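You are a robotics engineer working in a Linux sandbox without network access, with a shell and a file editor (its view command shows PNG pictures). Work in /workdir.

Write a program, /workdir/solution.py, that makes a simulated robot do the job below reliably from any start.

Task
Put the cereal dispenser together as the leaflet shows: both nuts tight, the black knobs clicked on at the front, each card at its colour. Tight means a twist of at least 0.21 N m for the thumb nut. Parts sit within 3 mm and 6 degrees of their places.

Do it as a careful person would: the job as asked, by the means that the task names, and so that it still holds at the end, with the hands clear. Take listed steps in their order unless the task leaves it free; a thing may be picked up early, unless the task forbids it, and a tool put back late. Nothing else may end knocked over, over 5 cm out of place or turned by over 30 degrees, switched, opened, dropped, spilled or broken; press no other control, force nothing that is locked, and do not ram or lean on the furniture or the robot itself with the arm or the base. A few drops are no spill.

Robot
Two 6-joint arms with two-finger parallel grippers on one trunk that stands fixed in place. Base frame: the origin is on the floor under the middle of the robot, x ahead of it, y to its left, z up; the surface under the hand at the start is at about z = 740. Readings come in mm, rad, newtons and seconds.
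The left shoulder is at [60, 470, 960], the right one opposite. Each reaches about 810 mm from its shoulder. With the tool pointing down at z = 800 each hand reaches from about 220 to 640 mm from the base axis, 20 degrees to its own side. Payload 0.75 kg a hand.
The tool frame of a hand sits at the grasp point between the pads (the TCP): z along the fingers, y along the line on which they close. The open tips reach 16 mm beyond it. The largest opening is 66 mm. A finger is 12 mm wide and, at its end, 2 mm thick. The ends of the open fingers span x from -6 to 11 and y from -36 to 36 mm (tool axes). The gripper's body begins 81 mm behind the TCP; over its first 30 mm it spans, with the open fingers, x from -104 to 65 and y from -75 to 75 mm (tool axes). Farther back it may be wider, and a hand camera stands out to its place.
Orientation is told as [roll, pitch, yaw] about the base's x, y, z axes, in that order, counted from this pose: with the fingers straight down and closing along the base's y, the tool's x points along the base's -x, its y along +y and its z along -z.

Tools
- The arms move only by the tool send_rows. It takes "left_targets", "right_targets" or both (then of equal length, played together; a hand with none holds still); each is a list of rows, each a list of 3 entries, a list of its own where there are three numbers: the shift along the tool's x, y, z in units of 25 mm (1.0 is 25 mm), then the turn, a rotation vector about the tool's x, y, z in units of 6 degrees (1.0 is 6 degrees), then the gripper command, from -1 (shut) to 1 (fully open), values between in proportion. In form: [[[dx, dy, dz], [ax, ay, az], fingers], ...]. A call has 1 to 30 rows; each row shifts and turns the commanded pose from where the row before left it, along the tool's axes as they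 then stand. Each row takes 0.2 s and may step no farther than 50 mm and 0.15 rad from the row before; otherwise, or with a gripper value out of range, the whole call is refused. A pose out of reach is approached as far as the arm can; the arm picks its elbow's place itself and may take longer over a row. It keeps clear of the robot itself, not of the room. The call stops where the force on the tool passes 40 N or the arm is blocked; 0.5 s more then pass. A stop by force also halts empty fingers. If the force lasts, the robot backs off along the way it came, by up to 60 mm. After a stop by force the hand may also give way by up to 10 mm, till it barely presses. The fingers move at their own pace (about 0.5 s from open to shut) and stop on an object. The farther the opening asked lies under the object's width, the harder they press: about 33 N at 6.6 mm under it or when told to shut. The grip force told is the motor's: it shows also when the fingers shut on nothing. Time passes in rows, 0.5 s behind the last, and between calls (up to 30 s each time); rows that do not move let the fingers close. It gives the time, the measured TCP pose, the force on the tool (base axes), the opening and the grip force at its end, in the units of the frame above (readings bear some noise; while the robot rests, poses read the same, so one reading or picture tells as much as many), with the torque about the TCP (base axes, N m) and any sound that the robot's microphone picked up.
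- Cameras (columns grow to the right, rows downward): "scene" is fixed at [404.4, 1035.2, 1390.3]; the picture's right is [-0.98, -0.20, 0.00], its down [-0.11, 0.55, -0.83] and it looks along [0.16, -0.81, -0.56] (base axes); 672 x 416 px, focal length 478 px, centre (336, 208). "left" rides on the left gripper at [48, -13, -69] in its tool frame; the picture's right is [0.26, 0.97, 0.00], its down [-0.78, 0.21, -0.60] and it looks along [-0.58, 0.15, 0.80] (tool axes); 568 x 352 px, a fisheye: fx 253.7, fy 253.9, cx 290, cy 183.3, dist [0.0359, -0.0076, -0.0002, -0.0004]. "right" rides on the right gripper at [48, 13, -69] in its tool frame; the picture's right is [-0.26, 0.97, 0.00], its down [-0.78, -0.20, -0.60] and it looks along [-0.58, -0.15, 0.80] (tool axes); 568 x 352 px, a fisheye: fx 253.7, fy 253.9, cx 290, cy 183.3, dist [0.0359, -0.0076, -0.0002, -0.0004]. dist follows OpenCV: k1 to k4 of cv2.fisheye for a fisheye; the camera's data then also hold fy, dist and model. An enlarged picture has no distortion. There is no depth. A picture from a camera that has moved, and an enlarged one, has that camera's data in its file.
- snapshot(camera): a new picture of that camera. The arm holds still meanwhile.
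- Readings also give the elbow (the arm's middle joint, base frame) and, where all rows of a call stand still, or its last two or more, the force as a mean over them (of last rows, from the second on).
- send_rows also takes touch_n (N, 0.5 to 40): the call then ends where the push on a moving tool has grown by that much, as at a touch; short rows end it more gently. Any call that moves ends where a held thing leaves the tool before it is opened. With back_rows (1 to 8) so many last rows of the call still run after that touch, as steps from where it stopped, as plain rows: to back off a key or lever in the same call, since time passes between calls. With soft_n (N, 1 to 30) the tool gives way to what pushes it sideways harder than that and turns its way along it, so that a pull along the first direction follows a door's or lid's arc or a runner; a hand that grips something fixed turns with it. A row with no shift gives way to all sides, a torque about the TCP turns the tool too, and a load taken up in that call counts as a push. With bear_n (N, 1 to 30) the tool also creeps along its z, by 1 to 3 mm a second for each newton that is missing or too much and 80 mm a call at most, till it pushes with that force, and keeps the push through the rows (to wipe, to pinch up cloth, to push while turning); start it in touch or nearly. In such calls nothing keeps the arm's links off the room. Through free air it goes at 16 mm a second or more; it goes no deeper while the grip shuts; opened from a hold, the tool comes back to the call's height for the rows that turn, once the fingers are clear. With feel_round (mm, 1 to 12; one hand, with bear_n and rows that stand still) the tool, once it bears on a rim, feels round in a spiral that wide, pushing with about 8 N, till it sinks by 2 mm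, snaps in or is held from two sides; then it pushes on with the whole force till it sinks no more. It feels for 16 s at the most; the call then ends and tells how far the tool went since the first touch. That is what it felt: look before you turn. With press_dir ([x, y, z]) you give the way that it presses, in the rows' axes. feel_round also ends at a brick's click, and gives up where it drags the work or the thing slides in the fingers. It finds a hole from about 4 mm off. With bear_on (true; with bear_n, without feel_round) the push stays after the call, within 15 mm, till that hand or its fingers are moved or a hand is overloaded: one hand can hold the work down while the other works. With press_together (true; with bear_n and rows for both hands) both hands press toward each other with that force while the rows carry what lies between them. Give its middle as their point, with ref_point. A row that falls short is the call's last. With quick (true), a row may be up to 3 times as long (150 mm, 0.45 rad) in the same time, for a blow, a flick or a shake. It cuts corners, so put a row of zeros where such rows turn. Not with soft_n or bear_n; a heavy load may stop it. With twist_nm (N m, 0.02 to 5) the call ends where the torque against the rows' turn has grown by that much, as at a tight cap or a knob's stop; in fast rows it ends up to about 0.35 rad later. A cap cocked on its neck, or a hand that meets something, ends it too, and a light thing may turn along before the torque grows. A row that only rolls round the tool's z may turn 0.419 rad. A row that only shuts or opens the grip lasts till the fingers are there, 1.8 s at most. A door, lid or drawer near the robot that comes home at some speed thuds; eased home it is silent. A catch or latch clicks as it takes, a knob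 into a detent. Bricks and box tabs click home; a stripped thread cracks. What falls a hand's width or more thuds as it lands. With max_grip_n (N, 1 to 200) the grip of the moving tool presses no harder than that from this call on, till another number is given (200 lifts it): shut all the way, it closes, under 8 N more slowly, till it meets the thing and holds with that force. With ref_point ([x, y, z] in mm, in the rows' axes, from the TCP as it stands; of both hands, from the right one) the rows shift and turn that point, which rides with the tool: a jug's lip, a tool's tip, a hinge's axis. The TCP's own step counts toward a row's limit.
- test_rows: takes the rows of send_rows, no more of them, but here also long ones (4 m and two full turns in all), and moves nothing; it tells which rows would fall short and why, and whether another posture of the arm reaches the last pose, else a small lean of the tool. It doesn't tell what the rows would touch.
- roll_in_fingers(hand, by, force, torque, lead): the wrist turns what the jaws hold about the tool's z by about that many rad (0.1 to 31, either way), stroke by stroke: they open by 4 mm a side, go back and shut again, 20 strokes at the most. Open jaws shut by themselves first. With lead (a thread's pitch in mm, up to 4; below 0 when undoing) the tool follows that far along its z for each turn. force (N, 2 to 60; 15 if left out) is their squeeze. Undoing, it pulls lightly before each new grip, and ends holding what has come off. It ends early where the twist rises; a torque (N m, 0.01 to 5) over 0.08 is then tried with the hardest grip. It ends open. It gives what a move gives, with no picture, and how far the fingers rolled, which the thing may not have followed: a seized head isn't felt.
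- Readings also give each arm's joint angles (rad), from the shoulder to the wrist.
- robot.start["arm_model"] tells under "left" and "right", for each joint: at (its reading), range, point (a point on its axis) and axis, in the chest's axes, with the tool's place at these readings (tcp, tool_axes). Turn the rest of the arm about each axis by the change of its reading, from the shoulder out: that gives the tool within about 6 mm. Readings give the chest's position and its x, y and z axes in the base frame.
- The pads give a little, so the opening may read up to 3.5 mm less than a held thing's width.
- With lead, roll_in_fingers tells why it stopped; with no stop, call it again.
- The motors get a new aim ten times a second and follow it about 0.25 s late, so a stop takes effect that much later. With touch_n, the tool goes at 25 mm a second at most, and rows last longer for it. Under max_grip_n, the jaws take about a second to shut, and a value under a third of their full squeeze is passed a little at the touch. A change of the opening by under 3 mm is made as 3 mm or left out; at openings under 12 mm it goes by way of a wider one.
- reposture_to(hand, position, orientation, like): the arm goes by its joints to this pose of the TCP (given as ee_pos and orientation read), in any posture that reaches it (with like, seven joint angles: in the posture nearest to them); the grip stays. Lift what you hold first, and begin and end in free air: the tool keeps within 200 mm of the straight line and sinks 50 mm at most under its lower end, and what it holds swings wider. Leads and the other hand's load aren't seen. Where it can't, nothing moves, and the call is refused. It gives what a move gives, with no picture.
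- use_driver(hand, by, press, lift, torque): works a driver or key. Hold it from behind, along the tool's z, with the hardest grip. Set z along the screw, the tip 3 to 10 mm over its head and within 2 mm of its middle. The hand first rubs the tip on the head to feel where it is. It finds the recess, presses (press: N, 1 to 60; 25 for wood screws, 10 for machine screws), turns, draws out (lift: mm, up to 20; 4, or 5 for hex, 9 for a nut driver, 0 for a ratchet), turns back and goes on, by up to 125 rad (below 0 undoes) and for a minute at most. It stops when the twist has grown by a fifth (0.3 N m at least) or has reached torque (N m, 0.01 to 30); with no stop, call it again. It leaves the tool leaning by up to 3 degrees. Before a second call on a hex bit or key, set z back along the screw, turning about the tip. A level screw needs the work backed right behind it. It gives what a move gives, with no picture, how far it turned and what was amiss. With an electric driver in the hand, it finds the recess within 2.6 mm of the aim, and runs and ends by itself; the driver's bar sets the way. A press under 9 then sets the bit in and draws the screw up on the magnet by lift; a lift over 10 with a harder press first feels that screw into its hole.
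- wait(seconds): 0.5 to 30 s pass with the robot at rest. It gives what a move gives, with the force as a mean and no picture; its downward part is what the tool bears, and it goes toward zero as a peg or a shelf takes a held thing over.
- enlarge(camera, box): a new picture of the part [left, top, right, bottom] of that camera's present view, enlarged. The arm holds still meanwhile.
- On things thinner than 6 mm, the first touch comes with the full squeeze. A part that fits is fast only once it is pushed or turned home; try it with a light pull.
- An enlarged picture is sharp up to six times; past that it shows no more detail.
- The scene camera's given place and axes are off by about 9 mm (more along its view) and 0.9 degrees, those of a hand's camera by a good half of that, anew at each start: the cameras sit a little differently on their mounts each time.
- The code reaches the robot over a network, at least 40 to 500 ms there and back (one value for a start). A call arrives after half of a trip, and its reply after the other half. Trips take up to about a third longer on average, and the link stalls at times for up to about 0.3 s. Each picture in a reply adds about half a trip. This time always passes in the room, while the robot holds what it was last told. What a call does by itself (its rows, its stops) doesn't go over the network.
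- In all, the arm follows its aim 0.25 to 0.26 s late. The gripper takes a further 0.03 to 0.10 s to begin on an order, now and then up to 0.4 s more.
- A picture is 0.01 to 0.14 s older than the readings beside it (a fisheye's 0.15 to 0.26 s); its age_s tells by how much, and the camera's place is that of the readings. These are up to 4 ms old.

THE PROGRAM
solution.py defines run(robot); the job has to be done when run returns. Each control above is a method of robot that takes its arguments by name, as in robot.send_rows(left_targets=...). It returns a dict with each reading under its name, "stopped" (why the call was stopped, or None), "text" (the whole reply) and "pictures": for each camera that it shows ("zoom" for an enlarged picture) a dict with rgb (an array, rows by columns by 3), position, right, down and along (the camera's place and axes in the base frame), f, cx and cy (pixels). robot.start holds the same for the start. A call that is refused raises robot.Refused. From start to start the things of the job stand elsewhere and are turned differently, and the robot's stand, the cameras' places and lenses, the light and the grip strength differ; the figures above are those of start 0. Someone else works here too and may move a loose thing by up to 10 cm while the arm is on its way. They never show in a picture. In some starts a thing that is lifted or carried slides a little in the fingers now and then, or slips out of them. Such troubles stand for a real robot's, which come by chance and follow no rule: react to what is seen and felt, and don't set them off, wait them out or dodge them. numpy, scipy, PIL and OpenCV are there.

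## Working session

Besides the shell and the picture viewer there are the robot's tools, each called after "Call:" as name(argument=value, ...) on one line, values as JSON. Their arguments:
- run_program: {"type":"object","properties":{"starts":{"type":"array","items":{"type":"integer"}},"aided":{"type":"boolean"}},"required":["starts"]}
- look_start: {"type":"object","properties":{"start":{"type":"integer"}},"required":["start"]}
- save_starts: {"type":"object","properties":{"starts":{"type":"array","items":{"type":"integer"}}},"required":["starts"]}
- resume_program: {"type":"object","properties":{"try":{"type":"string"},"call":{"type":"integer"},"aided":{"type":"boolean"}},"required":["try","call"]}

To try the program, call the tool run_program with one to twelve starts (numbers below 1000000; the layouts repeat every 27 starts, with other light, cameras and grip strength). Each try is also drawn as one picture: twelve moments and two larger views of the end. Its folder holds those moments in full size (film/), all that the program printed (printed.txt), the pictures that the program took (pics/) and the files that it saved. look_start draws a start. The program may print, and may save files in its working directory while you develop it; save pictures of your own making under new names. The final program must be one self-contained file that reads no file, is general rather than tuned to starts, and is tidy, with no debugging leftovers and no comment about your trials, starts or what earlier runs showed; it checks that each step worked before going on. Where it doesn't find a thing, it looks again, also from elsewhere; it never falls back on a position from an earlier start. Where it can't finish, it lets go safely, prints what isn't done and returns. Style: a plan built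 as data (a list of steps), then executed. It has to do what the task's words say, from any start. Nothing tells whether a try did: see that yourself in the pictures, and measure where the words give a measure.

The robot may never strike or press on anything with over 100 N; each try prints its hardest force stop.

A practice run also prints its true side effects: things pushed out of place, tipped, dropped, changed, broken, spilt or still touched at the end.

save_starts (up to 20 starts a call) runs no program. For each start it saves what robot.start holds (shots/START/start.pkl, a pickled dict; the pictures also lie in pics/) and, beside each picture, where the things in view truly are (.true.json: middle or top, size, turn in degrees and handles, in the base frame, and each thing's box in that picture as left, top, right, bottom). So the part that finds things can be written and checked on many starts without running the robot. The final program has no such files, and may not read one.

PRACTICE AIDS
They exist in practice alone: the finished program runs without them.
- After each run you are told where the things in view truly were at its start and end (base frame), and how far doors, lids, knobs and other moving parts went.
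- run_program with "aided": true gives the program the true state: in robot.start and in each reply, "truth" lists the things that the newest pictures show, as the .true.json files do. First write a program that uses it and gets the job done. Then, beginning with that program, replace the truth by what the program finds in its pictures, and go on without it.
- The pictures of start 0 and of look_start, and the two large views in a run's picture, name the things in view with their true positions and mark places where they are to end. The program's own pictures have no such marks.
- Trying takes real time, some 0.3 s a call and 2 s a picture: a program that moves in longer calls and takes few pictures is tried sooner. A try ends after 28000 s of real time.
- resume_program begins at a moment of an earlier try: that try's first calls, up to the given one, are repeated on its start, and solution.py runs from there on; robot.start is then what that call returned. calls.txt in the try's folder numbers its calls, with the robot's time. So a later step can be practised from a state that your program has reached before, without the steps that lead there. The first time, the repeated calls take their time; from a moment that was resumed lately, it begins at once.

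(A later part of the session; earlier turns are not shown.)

```bash
cd /workdir; cat src/f_world.py src/g_room.py
```

```text
# ------------------------------------------------------------------------------------------------
# What the program believes: one Kalman filter over the arms' errors, the cameras and the things.
# ------------------------------------------------------------------------------------------------

ON_TABLE = np.array([1.0, 1.0, 0.0]), np.array([0.0, 0.0, 1.0])     # how a resting thing can shift and turn


class Thing(Frame):
    def __init__(self, kind):
        super().__init__()
        self.kind, self.seat, self.grip = kind, None, None

    @property
    def body(self):
        return self.kind.shape, self.T

    @property
    def middle(self):
        return apply(self.T, self.kind.shape.middle)

    @property
    def footprint(self):
        return self.kind.footprint(self.T)


def doubts(shift, turn):
    return np.r_[np.broadcast_to(shift, 3), np.broadcast_to(turn, 3) * DEG]


class World:
    def __init__(self, robot):
        self.robot = robot
        self.arms = self.left, self.right = Arm(robot, "left"), Arm(robot, "right")
        self.scene = Frame()
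        self.mounts = {arm.side: inv(arm.reading) @ View(robot.start["pictures"][arm.side]).told for arm in self.arms}
        self.reset()

    def reset(self):
        """Know nothing but what the robot tells."""
        self.frames, self.P = [], np.zeros((0, 0))
        self.things, self.table = [], None
        self.gauged = dict.fromkeys(self.mounts, False)
        self.put(self.scene, None, View(self.robot.start["pictures"]["scene"]).told, (9, 9, 16), 0.9)
        for arm in self.arms:
            arm.nudge(-arm.errors)
            self.admit(arm, ARM_DOUBT)
            self.put(arm.camera, arm, arm.T @ self.mounts[arm.side], (4.5, 4.5, 9), 0.45)

    def block(self, frame):
        first = sum(f.size for f in self.frames[:self.frames.index(frame)])
        return slice(first, first + frame.size)

    def admit(self, frame, sigmas):
        """Give the frame these standard deviations, unrelated to all else."""
        if frame not in self.frames:
            self.frames.append(frame)
            self.P = np.pad(self.P, (0, frame.size))
        at = self.block(frame)
        self.P[at], self.P[:, at] = 0, 0
        self.P[at, at] = np.diag(np.square(sigmas))

    def put(self, frame, parent, T, shift, turn):
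        """Believe the frame to be at T and to ride with the parent, within mm and degrees in its own axes."""
        frame.parent, frame.local = parent, T if parent is None else inv(parent.T) @ T
        self.admit(frame, doubts(shift, turn))

    def rest(self, thing, T, shift, turn):
        """Believe the thing to stand on the table at T."""
        self.put(thing, None, on_table(T[0, 3], T[1, 3], yaw_of(T)), shift * ON_TABLE[0] + [0, 0, 0.2],
                 turn * ON_TABLE[1] + [0.05, 0.05, 0])
        if thing not in self.things:
            self.things.append(thing)
        return thing

    def loosen(self, frame, shift, turn, about=None):
        """Allow that the frame has moved by about so many mm and degrees, in its own axes or in these."""
        at = self.block(frame)
        self.P[at, at] += spread(np.eye(4) if about is None else inv(frame.T) @ about, shift, turn, np.zeros(3))

    def stray(self, arm):
        """The more an arm has moved since the last picture, the less is known of how it strays."""
        moved = np.abs(arm.q - arm.looked_from).max()
        if moved > 0.002:
            kept = 0.85 * math.exp(-moved / 0.5)
            at = slice(self.block(arm).stop - 6, self.block(arm).stop)
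            self.P[at] *= kept
            self.P[:, at] *= kept
            self.P[at, at] += np.diag((1 - kept ** 2) * STRAY ** 2)
            arm.nudge(np.r_[np.zeros(18), (kept - 1) * arm.errors[18:]])
            arm.looked_from = arm.q

    def slopes(self, frame, pivot):
        H = np.zeros((6, len(self.P)))
        while frame is not None:
            if frame in self.frames:
                H[:, self.block(frame)] = frame.slopes(pivot)
            frame = frame.parent
        return H

    def doubt(self, frame, other, pivot):
        """The covariance of the frame's pose as seen from the other, and its slopes."""
        H = self.slopes(frame, pivot) - self.slopes(other, pivot)
        return H @ self.P @ H.T, H

    def learn(self, H, found, floor):
        """Take in a fit, trusting it no more than to the floor's standard deviations."""
        S = H @ self.P @ H.T + np.diag(floor ** 2)
        gain = self.P @ H.T @ np.linalg.inv(np.eye(6) + found.info @ S)
        change = gain @ found.twist
        self.P -= gain @ found.info @ H @ self.P
        self.P = (self.P + self.P.T) / 2
        for frame in self.frames:
            frame.nudge(change[self.block(frame)])

    def of(self, kind):
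        return [thing for thing in self.things if thing.kind is kind]

    def riding(self, thing):
        """The things that sit on this one, directly or not."""
        return [t for child in self.things if child.parent is thing for t in (child, *self.riding(child))]

    def other(self, arm):
        return self.left if arm is self.right else self.right

    def bodies(self, but=()):
        return [thing.body for thing in self.things if thing not in but]

    def view(self, picture, arm=None):
        """A view of the picture that was just taken by this arm's camera, or by the scene camera."""
        for each in self.arms:
            self.stray(each)
        view = View(picture, arm.camera if arm else self.scene)
        if arm:
            view.q, view.stray = arm.q, arm.errors[18:]
        for each in self.arms:
            bodies = each.bodies(each.q, each.width)
            view.blinds += [(shape, inv(view.T) @ T) for shape, T in (bodies[:1] if each is arm else bodies)]
        return view

    def recall(self, view):
        """Bring a view's pose up to date, also if its arm has moved on since."""
        arm = view.camera.parent
        view.T = view.camera.T if arm is None else arm.tool(view.q + view.stray - arm.errors[18:]) @ view.camera.local
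        return view

    @contextlib.contextmanager
    def back_at(self, view):
        """Within this, the view's arm counts as being where it took the picture."""
        arm = view.camera.parent or self.left
        now, arm.q = arm.q, arm.q if view.q is None else view.q
        self.stray(arm)
        view.stray = arm.errors[18:]
        yield self.recall(view)
        view.stray, arm.q = arm.errors[18:], now

    def sight(self, view, things, least=0.3, floor=0.15, **effort):
        """Fit the things, which move as one, to the view, and learn from it if their edges match."""
        with self.back_at(view):
            pivot = np.mean([thing.middle for thing in things], 0)
            cov, H = self.doubt(things[0], view.camera, pivot)
            floors = floor * np.r_[[1.0] * 3, [1 / things[0].kind.shape.radius] * 3]
            found = fit([view], [thing.body for thing in things], pivot, 1.5 * cov + np.diag(4 * floors ** 2),
                        self.bodies(things), **effort)
            if found.match >= least and found.count >= 20:
                self.learn(H, found, floors)
        return found

    def anchor(self, view, thing, T):
        """Take in that the view, as it is posed now, shows the thing at about T, far from where it was expected."""
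        seen, before = inv(view.T) @ T, self.P
        for _ in range(4):
            with self.back_at(view):
                self.P, pivot = before.copy(), thing.middle
                info = np.diag(doubts(1.5, 0.8) ** -2)
                twist = twist_of(view.T @ seen @ inv(thing.T), pivot)
                self.learn(self.doubt(thing, view.camera, pivot)[1], Fit(None, info, info @ twist, 1, 0), np.zeros(6))
# ------------------------------------------------------------------------------------------------
# Clearance and travel. The room is a map of heights, so the way straight up from a clear pose is clear.
# ------------------------------------------------------------------------------------------------

LEEWAY = 55.0       # what the arms keep between them


class Trouble(Exception):
    """A step went wrong in a way that trying it again may mend."""


class Grid:
    """Square cells over all of the table."""
    CORNER, EXTENT = np.array([0.0, -900.0]), np.array([1080.0, 1800.0])

    def __init__(self, cell):
        self.cell, self.size = cell, np.rint(self.EXTENT / cell).astype(int)

    def cells(self, points):
        return np.clip(np.rint((points[..., :2] - self.CORNER) / self.cell).astype(np.int32), 0, self.size - 1)

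    def read(self, image, points):
        cells = self.cells(points)
        return image[..., cells[..., 0], cells[..., 1]]

    def paint(self, image, points, value):
        """Fill the points' convex hull."""
        return cv2.fillConvexPoly(image, cv2.convexHull(self.cells(points)[:, ::-1].astype(np.int32)), value)


class Room:
    GRID = Grid(3.0)

    def __init__(self, w, arm, touched=(), gone=(), alone=False):
        """The room as this arm finds it, or would without the other. Its fingers may meet the touched things."""
        self.arm, self.other = arm, []
        other = w.other(arm)
        if not alone:
            self.expect(other, other.q)
        gone = [*gone, arm.held, other.held]
        self.loose = cv2.dilate(self.heights(w.bodies(gone)), cv2.getStructuringElement(cv2.MORPH_ELLIPSE, (9, 9)))
        self.tight = cv2.dilate(self.heights(w.bodies([*gone, *touched])), np.ones((3, 3), np.uint8))

    def expect(self, other, q):
        """Also keep clear of the other arm at these joint readings."""
        self.other += other.bodies(q, other.width)
        if other.held:
            self.other.append((other.held.kind.shape, other.tool(q) @ other.held.local))

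    def heights(self, bodies):
        top = np.full(self.GRID.size, TABLE, np.float32)
        for hull in sorted((apply(T, h) for shape, T in bodies for h in shape.hulls), key=lambda h: h[:, 2].max()):
            self.GRID.paint(top, hull, float(hull[:, 2].max()))
        top[:50] = TABLE + 90       # the robot's own stand
        return top

    def above(self, heights, points):
        return float((points[:, 2] - self.GRID.read(heights, points)).min())

    def points(self, q, width):
        """Points on the fingers, on the palm and forearm, and on the load."""
        jaws, palm, _, _, forearm = self.arm.bodies(q, width)
        held = self.arm.held
        return (apply(jaws[1], jaws[0].skin(7)), np.vstack([apply(T, shape.skin(22)) for shape, T in (palm, forearm)]),
                apply(jaws[1] @ held.local, held.kind.shape.skin(14)) if held else np.zeros((0, 3)))

    def leeway(self, q, width):
        """How far the arm is from the other one, at least; up to 100."""
        fingers, rest, load = self.points(q, width)
        points = np.vstack([fingers[::4], rest, load])
        distances = [100.0]
        for shape, T in self.other:
            near = points[norm(points - apply(T, shape.middle), axis=1) < shape.radius + 100]
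            distances += [float(shape.distance(apply(inv(T), near)).min())] if len(near) else []
        return min(distances)

    def clear(self, q, width, travelling=False):
        """Whether the arm is clear of the things; when travelling, well clear, with its load."""
        fingers, rest, load = self.points(q, width)
        if travelling:
            return self.above(self.loose, np.vstack([rest, fingers[::2], load])) >= 16
        return self.above(self.tight, fingers) >= 0.5 and self.above(self.loose, rest) >= 4

    def passable(self, a, b, width, leeway):
        count = 2 + int(np.abs((b - a) * [1, 1, 1, 0.5, 0.5, 0.35]).max() / 0.035)
        path = [a + (b - a) * k / (count - 1) for k in sorted(range(count), key=lambda k: (k % 4 != 2, k))]
        return all(self.clear(q, width, True) and self.leeway(q, width) >= leeway for q in path)


def rising(arm, q, height):
    """Joint readings on the way up from q; where the arm can't go straight up, the hand draws back too."""
    path, T = [q], arm.tool(q)
    inward = unit((arm.shoulder - T[:3, 3]) * [1, 1, 0])
    for _ in range(round(height / 15)):
        for back in (0, 5, 12, 25):
            step = arm.solve(shifted(T, 15 * UP + back * inward))
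            if step is not None and np.abs(step - path[-1]).max() < 0.5:
                break
        else:
            step = path[-1] - [0, 0.03, 0, 0, 0, 0]
        path.append(step)
        T = arm.tool(step)
    return path


def route(w, arm, goal, width, leeway=LEEWAY):
    """A clear way for the arm to the goal's joint readings: up, across and down."""
    room = Room(w, arm)
    if room.leeway(goal, width) < leeway:
        return None
    leeway = min(leeway, room.leeway(arm.q, width)) - 4
    ends = [rising(arm, q, 330) for q in (arm.q, goal)]
    lowest = [next((k for k, q in enumerate(path) if room.clear(q, width, True)), None) for path in ends]
    if None in lowest:
        return None
    home = arm.solve(parked(arm))
    for extra, detour in itertools.product((0, 2, 4, 7, 10, 14, 19), (False, True)):
        up, down = (path[:max(k, min(k + extra, extra + 2)) + 1] for path, k in zip(ends, lowest))
        across = [up[-1], down[-1]]
        if detour:
            if extra < 7:
                continue
            across[1:1] = [np.r_[q[0], home[1:3], q[3:]] for q in across]
        if (all(room.passable(a, b, width, leeway) for a, b in zip(across, across[1:]))
                and all(room.leeway(q, width) >= leeway for q in up + down)):
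            return up[1:] + across[1:-1] + down[::-1]
    return None


def parked(arm):
    return pose((300, arm.shoulder[1], 1050), aimed(0))


def move(arm, path, speed, **how):
    """Follow the path, and raise Trouble if the robot stops short."""
    if path is None:
        raise Trouble("a pose is out of reach")
    stopped = arm.follow(path, speed, **how)
    if stopped:
        raise Trouble(f"the {arm.side} arm stopped: {stopped}")


def travel(w, arm, T, opening=None, leeway=LEEWAY):
    """Take the tool to T over all things, sending the other arm out of the way if need be."""
    goal = arm.solve(T)
    if goal is None:
        raise Trouble("a pose is out of reach")
    if np.abs(goal - arm.q).max() < 0.02 and opening in (None, arm.opening):
        return
    width = max(arm.width, opening or 0)
    if arm.lost:
        room, path = Room(w, arm), rising(arm, arm.q, 330)
        free = next((k for k, q in enumerate(path) if room.clear(q, width, True)), 4)
        move(arm, path[1:free + 3], 100, learn=False)
        arm.restate()
    path = route(w, arm, goal, width, leeway)
    other = w.other(arm)
    if path is None and apart(other.T, parked(other))[0] > 30 and apart(T, parked(arm))[0] > 1:
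        travel(w, other, parked(other))
        path = route(w, arm, goal, width, leeway)
    if path is None:
        raise Trouble("no clear way was found")
    if opening is not None and opening != arm.opening and len(path) > 5 and arm.T[2, 3] < TABLE + 290:
        move(arm, path[:4], 200, learn=False)
        path = path[4:]
    move(arm, path, 220 if arm.held else 300, opening=opening)


def make_room(w, arm, path):
    """Send the other arm away if it is near where this one is to go."""
    room, other = Room(w, arm), w.other(arm)
    if min(room.leeway(q, WIDE) for q in path) < LEEWAY:
        travel(w, other, parked(other))


def slide(arm, T, speed=60.0, **how):
    """Take the tool straight to T."""
    move(arm, arm.line(arm.q, T), speed, **how)


def gazing(arm, eye, point):
    """The tool's pose at which its camera is at the eye and has the point in the clear."""
    ray = np.asarray(point, float) - eye
    R = aimed(math.atan2(ray[1], ray[0]) + 8 * DEG * arm.sign, angle_between(ray, -UP) - 17 * DEG)
    return pose(eye - R @ arm.camera.local[:3, 3], R)
```

```bash
cd /workdir; cat src/h_looks.py src/i_grips.py
```

```text
# ------------------------------------------------------------------------------------------------
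# Looking: pictures, the first survey of the table, and finding things again.
# ------------------------------------------------------------------------------------------------

WHOLE_TABLE = (200, 840, -720, 660)
# Where a hand looks from in the survey: x, y toward its own side of the parts, yaw, tilt, roll.
FIRST_LOOKS = [(310, 90, 0, 12, 0), (400, 190, -70, 8, 0)]
MORE_LOOKS = [(470, 130, -15, 22, 15), (470, 380, 5, 18, -15), (270, 360, 5, 5, 0), (520, 270, -145, 8, 0)]
SPARE_LOOKS = [(330, 230, -30, 20, 10), (430, 480, -60, 10, 0), (400, 250, 60, 10, 0), (520, 300, -10, 30, 0)]
SURVEY_HEIGHT = 1030
# Where a hand watches the other's work from: back toward the robot, toward its own side, and up.
WATCHING = [(190, 60, 130), (190, 140, 140), (170, 230, 150), (170, 300, 170), (150, 300, 230), (120, 380, 200), (180, 380, 120), (60, 400, 260)]


def snap(w, arm=None):
    name = arm.side if arm else "scene"
    return w.view(w.robot.snapshot(camera=name)["pictures"][name], arm)


def zoom(w, arm, point, radius):
    """A view of the surroundings of the point, by the arm's camera or the scene's; None if it is hidden."""
    name = arm.side if arm else "scene"
    plain = w.view(w.robot.start["pictures"][name], arm)
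    around = point + 0.5 * radius * np.vstack([np.eye(3), -np.eye(3)])
    if plain.sees(around).sum() < 2:
        return snap(w, arm) if arm else None
    half = max(1.15 * radius * plain.f / norm(point - plain.T[:3, 3]), 48 if arm else 35)
    if half > 150:
        return snap(w, arm)
    size = np.rint(2 * half * np.array([1 if arm else plain.width / plain.height, 1]))
    corner = np.clip(np.rint(plain.project(point) - size / 2), 0, [plain.width, plain.height] - size)
    box = [int(v) for v in (*corner, *(corner + size))]
    return w.view(w.robot.enlarge(camera=name, box=box)["pictures"]["zoom"], arm)


def panorama(w):
    """The scene camera's view of the whole table, pieced together from enlargements."""
    plain = snap(w)
    tile, scale = np.array([252, 156]), 8 / 3
    uv = plain.project(list(itertools.product(np.linspace(*WHOLE_TABLE[:2], 20), np.linspace(-660, 560, 30), [780])))
    uv = uv[plain.inside(uv)]
    rgb = cv2.resize(plain.rgb, None, fx=scale, fy=scale, interpolation=cv2.INTER_CUBIC)
    first = uv.min(0) // 3 * 3
    for cell in np.unique((uv - first) // tile, axis=0):
        corner = np.minimum(first + cell * tile, ([plain.width, plain.height] - tile) // 3 * 3)
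        picture = w.robot.enlarge(camera="scene", box=[int(v) for v in (*corner, *(corner + tile))])["pictures"]["zoom"]
        (u, v), (rows, columns) = np.rint(corner * scale).astype(int), picture["rgb"].shape[:2]
        patch = rgb[v:v + rows, u:u + columns]
        patch[:] = np.clip(picture["rgb"] * (patch.mean((0, 1)) / picture["rgb"].mean((0, 1))), 0, 255)
    return w.view(dict(picture, rgb=rgb, cx=picture["cx"] + u, cy=picture["cy"] + v))


def gauge_mount(w, arm):
    """Learn from the fingers' edges how the camera sits on the hand."""
    view = w.view(w.robot.enlarge(camera=arm.side, box=[170, 90, 410, 330])["pictures"]["zoom"], arm)
    view.blinds = []
    fingers = Thing(Kind("fingers", finger_edges(arm.width), 0, 1))
    fingers.parent = arm
    found = w.sight(view, [fingers], 0.6, 0.1, starts=96)
    note("fingers", arm.side, round(found.match, 2), arm.camera.local[:3, 3].round(1))  #dbg
    return found.match >= 0.6


def judge(w, views, kind, T, but=(), slack=3.0):
    """How well such a thing, standing at about T, matches the views, and its best pose."""
    pivot, others = T[:3, 3], w.bodies(but)
    cov = spread(T, (slack, slack, 0.7), (0.2, 0.2, 70 * slack / kind.shape.radius if kind.period else 0), pivot)
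    found = fit(views, [(kind.shape, T)], pivot, cov, others, most=250, starts=8)
    return found.match * min(1.0, found.count / 70), right_way_round(views, kind, found.move @ T, others)


def right_way_round(views, kind, T, others):
    """T, or T turned to the pose that looks nearly the same, whichever shows the marks better."""
    if not kind.shape.marks:
        return T
    poses = T, T @ (pose((0, 2 * PADDLES, 0), rz(math.pi)) if kind is WHEEL else pose(R=rz(math.pi / 2)))
    matches = [fit(views, [(kind.shape.marks_alone, P)], P[:3, 3], spread(P, 0.4, 0.3, P[:3, 3]), others,
                   most=120, starts=2).match for P in poses]
    note("way round", kind.name, np.round(matches, 2), level=2)  #dbg
    return poses[int(matches[1] > matches[0] + 0.02)]


def taken_up(w, kind, T, but=()):
    """Whether another known thing stands where such a thing at T would."""
    return any(gap(kind.footprint(T), thing.footprint) < -8 for thing in w.things
               if thing not in but and thing.parent not in w.arms)


def candidates(w, floor, kind, count, but=()):
    """Likely poses of such a thing where no other stands, as (match, pose), best first."""
    found = []
    for score, T in floor.search(kind, count + 3):
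        if len(found) < count and not taken_up(w, kind, T, but):
            match, T = judge(w, floor.views, kind, T, but, 1.5 * floor.cell)
            found.append((match + score, match, T))
    found.sort(key=lambda c: -c[0])
    note("candidates", kind.name, *[f"{c[0] - c[1]:.2f}/{c[1]:.2f}@{c[2][:2, 3].round()}" for c in found], level=2)  #dbg
    return [c[1:] for c in found]


def discover(w, views, kinds, least, cell):
    """Add the things of these kinds that the views show and that aren't known yet."""
    floor = Floor([w.recall(view) for view in views], WHOLE_TABLE, cell, [thing.body for thing in w.of(LEAFLET)])
    for kind in kinds:
        if len(w.of(kind)) == kind.count:
            continue
        for match, T in candidates(w, floor, kind, kind.count + 2):
            if match >= least * kind.plain and len(w.of(kind)) < kind.count and not taken_up(w, kind, T):
                thing = w.rest(Thing(kind), T, 20, 4)
                w.anchor(max(views, key=lambda view: len(view.edge_points([thing.body], (), 700)[0])), thing, T)
                for view in views:
                    w.sight(view, [thing], 0.8 * least * kind.plain, most=300, starts=8)


def discover_leaflet(w, views):
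    """Add the leaflet, which stands behind the parts and faces the robot, if the views show it."""
    best = 0.0, None
    for _, T in Floor([w.recall(view) for view in views], (560, 840, -640, 640), 4.0).search(LEAFLET, 12):
        if not taken_up(w, LEAFLET, T):
            cov = spread(T, (35, 6, 1), (0.2, 0.2, 1.5), T[:3, 3])
            found = fit(views, [(LEAFLET.shape, T)], T[:3, 3], cov, w.bodies(), most=200, starts=16)
            best = max(best, (found.match, found.move @ T), key=lambda c: c[0])
    note("leaflet", round(best[0], 2), None if best[1] is None else best[1][:2, 3])  #dbg
    if best[0] >= 0.33:
        w.rest(Thing(LEAFLET), best[1], 3, 1)


def spot_bridge(view):
    """The bridge's best match in a view whose pose is still uncertain, and its pose there."""
    best = 0.0, None
    for _, T in Floor([view], (240, 640, -420, 420), 4.0).search(BRIDGE, 4):
        pivot = T[:3, 3]
        ray = unit(pivot - view.T[:3, 3])
        cov = spread(T, (9, 5, 1), (4, 4, 2.5), pivot) + np.pad(np.outer(ray, ray) * 18 ** 2, (0, 3))
        found = fit([view], [(BRIDGE.shape, T)], pivot, cov, starts=40)
        if found.match > best[0] and found.count > 170:
            best = found.match, found.move @ T
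    return best


def register(w, view):
    """Lay a view onto the known things, then learn from each of them. Tells whether that worked."""
    things = [thing for thing in w.things if thing.kind not in (LEAFLET, HOPPER)]
    found = w.sight(view, things, 0.45, 1.5, starts=64)
    note("register", round(found.match, 2), found.count, level=2)  #dbg
    if found.match < 0.45 or found.count < 60:
        return False
    for thing in things:
        w.sight(view, [thing], 0.42, most=300, starts=8)
    return True


def survey_look(w, arm, middle, look, opening=WIDE):
    """A view from one of the survey's poses, or from as near to it as the arm reaches."""
    x, y, yaw, tilt, roll = look
    side = -arm.sign
    T = pose((x, middle + y * side, SURVEY_HEIGHT), aimed(yaw * side * DEG, tilt * DEG) @ rx(roll * side * DEG))
    inward = (parked(arm)[:3, 3] - T[:3, 3]) / 12
    T = next(shifted(T, k * inward) for k in range(13) if k == 12 or arm.solve(shifted(T, (k - 1) * inward)) is not None)
    travel(w, arm, T, opening)
    return snap(w, arm)


def find_bearings(w, arm):
    """Look from one place after another till the bridge is seen. Gives that view and the others."""
    views = []
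    for look in FIRST_LOOKS + SPARE_LOOKS + MORE_LOOKS:
        views.append(survey_look(w, arm, 0, look))
        if len(views) == 1 or not w.gauged[arm.side]:
            w.gauged[arm.side] = gauge_mount(w, arm)
        match, T = spot_bridge(w.recall(views[-1]))
        note("bridge", arm.side, round(match, 2))  #dbg
        if match >= 0.66:
            bridge = (w.of(BRIDGE) or [w.rest(Thing(BRIDGE), T, 60, 15)])[0]
            w.anchor(views[-1], bridge, min(BRIDGE.variants(T), key=lambda P: apart(P, bridge.T)[1]))
            w.sight(views[-1], [bridge])
            return views[-1], views[:-1]
    raise Trouble("the bridge was not seen")


def recalibrate(w, views):
    """Learn everything anew from the views, now that the errors are roughly known. Gives those that fit."""
    for arm in w.arms:
        arm.nudge(np.r_[np.zeros(6), -arm.errors[6:]])
        w.admit(arm, np.r_[[0.8 * DEG] * 6, ARM_DOUBT[6:]])
    w.admit(w.scene, doubts(10, 0.6))
    for thing in w.things:
        w.rest(thing, thing.T, 3, 1)
    return [view for view in views if register(w, view)]


def survey(w):
    """Find all things, and with them the errors of the arms and the cameras."""
    w.reset()
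    for arm in sorted(w.arms, key=lambda arm: arm.sign):
        travel(w, arm, parked(arm), WIDE)
    placed, others = [], [panorama(w)]
    for arm in w.arms:
        first, earlier = find_bearings(w, arm)
        placed.append(first)
        others += earlier + [survey_look(w, arm, w.of(BRIDGE)[0].T[1, 3], look) for look in FIRST_LOOKS[1:] + MORE_LOOKS]
        travel(w, arm, parked(arm), 24)
        gauge_mount(w, arm)
    others = others[1:] + others[:1]
    for least in (0.55, 0.48):
        discover(w, placed, (STAND, LID, CHUTE, FULL_RACK, WHEEL), least, 3.0)
        placed += [view for view in others if view not in placed and register(w, view)]
    discover(w, placed, (STAND, PAN, LID, CHUTE, FULL_RACK, WHEEL), 0.4, 3.0)
    placed = recalibrate(w, placed + [view for view in others if view not in placed])
    for look in [None] + SPARE_LOOKS:
        for arm in w.arms if look else ():
            view = survey_look(w, arm, w.of(BRIDGE)[0].T[1, 3], look)
            placed += [view] if register(w, view) else []
            travel(w, arm, parked(arm))
        if not w.of(LEAFLET):
            discover_leaflet(w, placed)
        discover(w, placed, KIT, 0.34, 2.0)
        missing = [kind.name for kind in (*KIT, LEAFLET) if len(w.of(kind)) < kind.count]
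        if not missing:
            break
    else:
        raise Trouble("not found: " + ", ".join(missing))
    w.table = surely_table(w)
    unpack_rack(w)
    dump_views(w, placed)  #dbg


def surely_table(w):
    """The corners of the rectangle round all things, square to the leaflet and so to the table."""
    R = w.of(LEAFLET)[0].T[:2, :2]
    corners = np.vstack([thing.footprint for thing in w.things]) @ R
    low, high = corners.min(0), corners.max(0)
    return rect(*(high - low) / 2, 0, *(high + low) / 2)[:, :2] @ R.T


def unpack_rack(w):
    """From now on, take the rack and the two cards in it as three things."""
    rack = w.of(FULL_RACK)[0]
    rack.kind = RACK
    w.rest(rack, min(RACK.variants(rack.T), key=lambda T: -T[0, 1]), 1.5, 1.5)
    for k in (-1, 1):
        card = Thing(CARD)
        w.put(card, rack, rack.T @ pose((0, 24 * k, 5)), (0.6, 0.4, 0.2), (1, 0.2, 0.5))
        w.things.append(card)


def colour_of(w, views, thing, points):
    """The colour at these points of the thing, over all views that show them."""
    seen = [w.recall(view).colour(apply(thing.T, points), thing.body, w.bodies([thing])) for view in views if view]
    seen = [colour for colour in seen if colour is not None]
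    return np.median(seen, 0) if seen else None


def observe(w, things, point, radius, cameras, **effort):
    """Learn where the things are from these arms' cameras (None: the scene's). Gives how well each matched."""
    views = [view for view in (zoom(w, arm, point, radius) for arm in cameras) if view]
    keep_case(w, things, views)  #dbg
    matches = [locate(w, thing, views, **effort) for thing in things]
    dump_views(w, views, things[0].kind.name)  #dbg
    return matches, views


def locate(w, thing, views, **effort):
    """Fit the thing to all the views at once, then learn from each. Gives how well it matched."""
    pivot, least = thing.middle, 0.33 * thing.kind.plain
    cov, H = w.doubt(thing, thing.parent, pivot)
    floor = doubts(0.8, 0.8 / thing.kind.shape.radius / DEG)
    together = fit([w.recall(view) for view in views], [thing.body], pivot, 1.5 * cov + np.diag(floor ** 2),
                   w.bodies([thing]), most=400, **effort)
    if together.match >= least and together.count >= 20:
        w.learn(H, together, 2 * floor)
    fits = [w.sight(view, [thing], least, starts=8) for view in views]
    note("see", thing.kind.name, f"all {together.match:.2f} {together.firm:.2f} {(twist_of(together.move, pivot) * [1, 1, 1, 57, 57, 57]).round(1)}", *[f"{view_name(w, v)} {f.match:.2f} {f.firm:.2f}/{f.count} {(twist_of(f.move, pivot) * [1, 1, 1, 57, 57, 57]).round(1)}" for v, f in zip(views, fits)], level=2)  #dbg
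    return sum(found.firm * found.count for found in fits) / (10 + sum(found.count for found in fits)) / thing.kind.plain


def watch(w, arm, point, busy=None):
    """Take a free hand to where its camera sees the point, clear of where the other is to be. Tells if it could."""
    room = Room(w, arm, alone=busy is None)
    if busy is not None:
        room.expect(w.other(arm), busy)
    for back, aside, up in WATCHING:
        T = gazing(arm, point + (-back, -aside * arm.sign, up), point)
        q = arm.solve(T)
        if q is not None and room.clear(q, WIDE, True) and room.leeway(q, WIDE) > LEEWAY + 10:
            if busy is None or route(w, arm, q, WIDE):
                travel(w, arm, T, WIDE)
                return True
    return False


def find_again(w, thing, near):
    """Search for a thing that isn't where it was, from more and more places."""
    kind, views = thing.kind, []
    near = np.array([near[0], near[1], TABLE + 10])
    arm = min(w.arms, key=lambda arm: norm(arm.shoulder - near) + 1000 * bool(arm.held))
    outward = math.atan2(*(near - arm.shoulder)[1::-1])
    for reach, turn in ((150, 0), (170, 0.9), (220, -0.9), (600, 0)):
        for back in (130, 200, 270, 340):
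            T = gazing(arm, near + rz(outward + turn) @ [-back, 0, 0] + 300 * UP, near)
            if arm.solve(T) is not None:
                with contextlib.suppress(Trouble):
                    travel(w, arm, T, None if arm.held else WIDE)
                    views.append(snap(w, arm))
                break
        views += [view for view in [zoom(w, None, near, reach) if reach < 300 else panorama(w)] if view]
        window = np.clip(np.repeat(near[:2], 2) + reach * np.array([-1, 1, -1, 1]), *np.reshape(WHOLE_TABLE, (2, 2)).T.repeat(2, 1))
        floor = Floor([w.recall(view) for view in views], window, 2.0, [t.body for t in w.of(LEAFLET)])
        for match, T in candidates(w, floor, kind, 3, [thing, *w.riding(thing)])[:1]:
            if match >= 0.38 * kind.plain:
                w.rest(thing, T, 2, 2)
                for view in views:
                    w.sight(view, [thing], 0.33 * kind.plain)
                note("found again", kind.name, T[:2, 3].round(), round(match, 2))  #dbg
                return
    raise Trouble(f"the {kind.name} was not found again")
# ------------------------------------------------------------------------------------------------
# Grips and seats, and the choice of a hand and a grip that serve both to take a part and to put it.
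# ------------------------------------------------------------------------------------------------

PAD = np.array([2.0, 0.0, 10.0])        # where the pads press, in the tool's frame
QUARTERS = np.arange(4) * math.pi / 2
ALL_ROUND = np.arange(24) * math.pi / 12
TILTS = (0, 10, 20, 30, 40, 50, 60, 70, -15, -30)


@dataclass(eq=False)
class Grip:
    pose: np.ndarray        # the tool in the frame of the thing, once it is held
    before: np.ndarray      # the same before the fingers close; they turn a light thing to suit them
    width: float
    opening: float
    lift: float             # how far the hand has to rise to be well over the thing
    tilt: float
    cost: float


def pinches(kind, point, yaws, width, opening, tilts=TILTS, skews=(0,), cost=0.0, pad=PAD):
    """Grips at a point of the thing, leaning in these directions, that the fingers can come down to."""
    for yaw, tilt, skew_by in itertools.product(yaws, tilts, skews):
        held, before = (pose(point - R @ pad, R) for R in (aimed(yaw + s * DEG, tilt * DEG) for s in (0, skew_by)))
        fingers = apply(before, jaws_shape(opening).skin(7))
        fingers = fingers[fingers[:, 2] < kind.shape.bounds[1][2]]
        if all(kind.shape.distance(fingers + up * UP).min() > 1 for up in (0, 10, 25)):
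            lift = kind.shape.bounds[1][2] - fingers[:, 2].min() + 25
            yield Grip(held, before, width, opening, lift, tilt,
                       cost + (tilt / 35) ** 2 + 0.4 * (tilt < 0) + abs(skew_by) / 6)


def wall_pinches(kind, half, z, offsets, cost):
    for yaw, side, offset in itertools.product(QUARTERS, (-1, 1), offsets):
        yield from pinches(kind, rz(yaw) @ [offset, side * half, z], [yaw], 3, 24, skews=(0, -12, 12, -24, 24),
                           cost=cost + abs(offset) / 20)


@functools.lru_cache(None)
def grips(kind):
    lengthwise, crosswise, centred = QUARTERS[::2], QUARTERS[1::2], PAD * [0, 1, 1]
    ways = {
        STAND: [pinches(kind, (k * POST, AXIS, z), ALL_ROUND, 18, 48, tilts, pad=PAD / 2 - (0, 0, 1))
                for k in (-1, 1) for z, tilts in ((40, (40, 50)), (60, (60, 70)))],
        PAN: [pinches(kind, (0, 0, 14.5), lengthwise, 55, WIDE)],
        BRIDGE: [pinches(kind, (0, 0, 9), lengthwise, 59, WIDE)],
        CARD: [pinches(kind, (0, 0, 32), lengthwise, 4, 20)],
        NUT: [pinches(kind, (0, 0, 10.5), ALL_ROUND, 28.4, 44, (0, 20, 40), pad=centred)],
        CHUTE: [pinches(kind, (0, 0, 62), crosswise, 58, WIDE), pinches(kind, (0, 0, 42), lengthwise, 58, WIDE, cost=0.5),
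                wall_pinches(kind, 27.5, 76, (0, 13), 1.5)],
        WHEEL: [pinches(kind, (0, PADDLES, 37.5), crosswise, 24.6, 34)],
        KNOB: [pinches(kind, (0, 0, 14), ALL_ROUND, 32.4, 48, (0, 15, 30, 45), pad=centred)],
        HOPPER: [wall_pinches(kind, 46.5, 88, (0, -18), 0.0)],
        LID: [pinches(kind, (0, 0, 25), ALL_ROUND, 23.6, 40, pad=centred)],
    }
    found = [grip for way in ways[kind] for grip in way]
    return [grip for grip in found if not (kind is CHUTE and grip.width < 5 and abs(apply(grip.pose, PAD)[0]) < 10)]


@dataclass(eq=False)
class Seat:
    base: Thing | None      # what the part sits on; None for the table
    local: np.ndarray       # where, in the frame of the base
    depth: float = 0.0      # how far out of its seat the part is when it first meets the base
    play: float = 1.0

    @property
    def T(self):
        return self.local if self.base is None else self.base.T @ self.local

    def turned(self, turn):
        return Seat(self.base, self.local @ pose(R=rz(turn)), self.depth, self.play)

    def variants(self, kind):
        period = kind.period or math.pi / 6
        return [self.turned(k * period) for k in range(round(2 * math.pi / period))]

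    def out(self, by):
        """The part's pose when it is that far out of its seat."""
        return self.T @ pose((0, 0, by))


def strain(arm, poses, room=None, opening=WIDE):
    """How awkward it is for the arm to take these poses in turn; None if it can't, or has no room at the first."""
    path = []
    for T in poses:
        path.append(arm.solve(T))
        if path[-1] is None or np.abs(path[-1] - path[max(0, len(path) - 2)]).max() > 0.9:
            return None
    if room and not room.clear(path[0], opening):
        return None
    path = np.abs(path)
    excess = np.maximum(0, [0.95 - path[:, 2].min(), 0.6 - path[:, 4].min(), path[:, [3, 5]].max() - 2.4])
    return float((excess ** 2).sum() / 0.12 + 0.3 * path[0, 5])


def taking(arm, T, grip, room=None):
    """The strain of taking a thing that stands at T."""
    heights = 0, -5, grip.lift / 2, grip.lift + 8
    return strain(arm, (shifted(T @ grip.before, up * UP) for up in heights), room, grip.opening)


def putting(arm, seat, grip, room=None):
    """The strain of putting a thing into its seat, and of drawing the hand away."""
    lift = max(seat.depth + 22, grip.lift)
    return strain(arm, (seat.out(by) @ grip.pose for by in (0, -6, lift / 2, lift + 8)), room, grip.opening)


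def cheapest(ways):
    return sorted(ways, key=lambda way: way[0])


def holds(w, thing):
    """The ways of taking the thing where it is, as (cost, arm, grip), cheapest first."""
    if thing.parent in w.arms:
        return [(0.0, thing.parent, thing.grip)]
    rooms = {arm: Room(w, arm, touched=[thing, thing.seat and thing.seat.base], alone=True) for arm in w.arms}
    return cheapest((grip.cost + cost, arm, grip) for arm in w.arms for grip in grips(thing.kind)
                    if (cost := taking(arm, thing.T, grip, rooms[arm])) is not None)


def seating_ways(w, thing, ways, seat):
    """Those of these holds that also serve the seat, as (cost, arm, grip, seat), cheapest first."""
    rooms = {arm: Room(w, arm, [seat.base], [thing], True) for arm in w.arms}
    ways = [way for way in ways if thing.kind is not NUT or not way[2].tilt]
    return cheapest((cost + more, arm, grip, variant) for variant in seat.variants(thing.kind) for cost, arm, grip in ways
                    if (more := putting(arm, variant, grip, rooms[arm])) is not None)


def free_places(w, thing, keep_out):
    """Poses on the table, clear of the other things and of these polygons, with how roomy they are."""
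    grid = Grid(4.0)
    table, free = grid.paint(np.zeros(grid.size, np.uint8), w.table, 1), np.ones(grid.size, np.uint8)
    for polygon in [t.footprint for t in w.things if t is not thing and t.parent not in w.arms] + list(keep_out):
        grid.paint(free, polygon, 0)
    clearance = cv2.distanceTransform(free, cv2.DIST_L2, 3) * grid.cell * table
    corners = thing.kind.footprint(np.eye(4))
    rim = np.vstack([np.linspace(a, b, 12) for a, b in zip(corners, np.roll(corners, 1, 0))])
    centres = np.mgrid[240:700:16, -680:680:16].reshape(2, -1).T
    places = []
    for yaw in ALL_ROUND:
        room = grid.read(clearance, centres[:, None] + np.vstack([rim, rim / 2]) @ rz(yaw)[:2, :2].T).min(1)
        places += [(float(r), *centre, yaw) for centre, r in zip(centres[room >= 14], room[room >= 14])]
    return np.reshape(places, (-1, 4))


def way_aside(w, thing, ways, keep_out=(), seat=None):
    """A hold and a free place on the table from which the thing is easy to take, as (cost, arm, grip, seat).

    With a seat, the thing has to be easy to take there in a grip that serves the seat."""
    rooms = {arm: Room(w, arm, gone=[thing], alone=True) for arm in w.arms}
    onward = seat and seating_ways(w, thing, [(g.cost, arm, g) for arm in w.arms for g in grips(thing.kind) if g.cost < 2], seat)
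    places = free_places(w, thing, keep_out)
    reach = np.min([norm(places[:, 1:3] - arm.shoulder[:2], axis=1) for arm in w.arms], 0)
    costs = (norm(places[:, 1:3] - thing.T[:2, 3], axis=1) / 300 + np.maximum(0, 50 - places[:, 0]) / 15
             + np.maximum(0, np.abs(reach - 420) - 110) / 40)
    found = []
    for k in np.argsort(costs + 1.5 * np.random.default_rng(0).random(len(costs)))[:1500]:
        spot = Seat(None, on_table(*places[k, 1:]))
        there = next(((cost + more, arm, grip) for cost, arm, grip in ways[:30]
                      if (more := putting(arm, spot, grip, rooms[arm])) is not None), None)
        if there:
            again = next((cost + more for cost, arm, grip, _ in onward[:40]
                          if (more := taking(arm, spot.T, grip, rooms[arm])) is not None), None) if seat else 0
            if again is not None:
                found.append((costs[k] + there[0] + again, *there[1:], spot))
        if len(found) >= 40:
            break
    return cheapest(found)[0] if found else None
```

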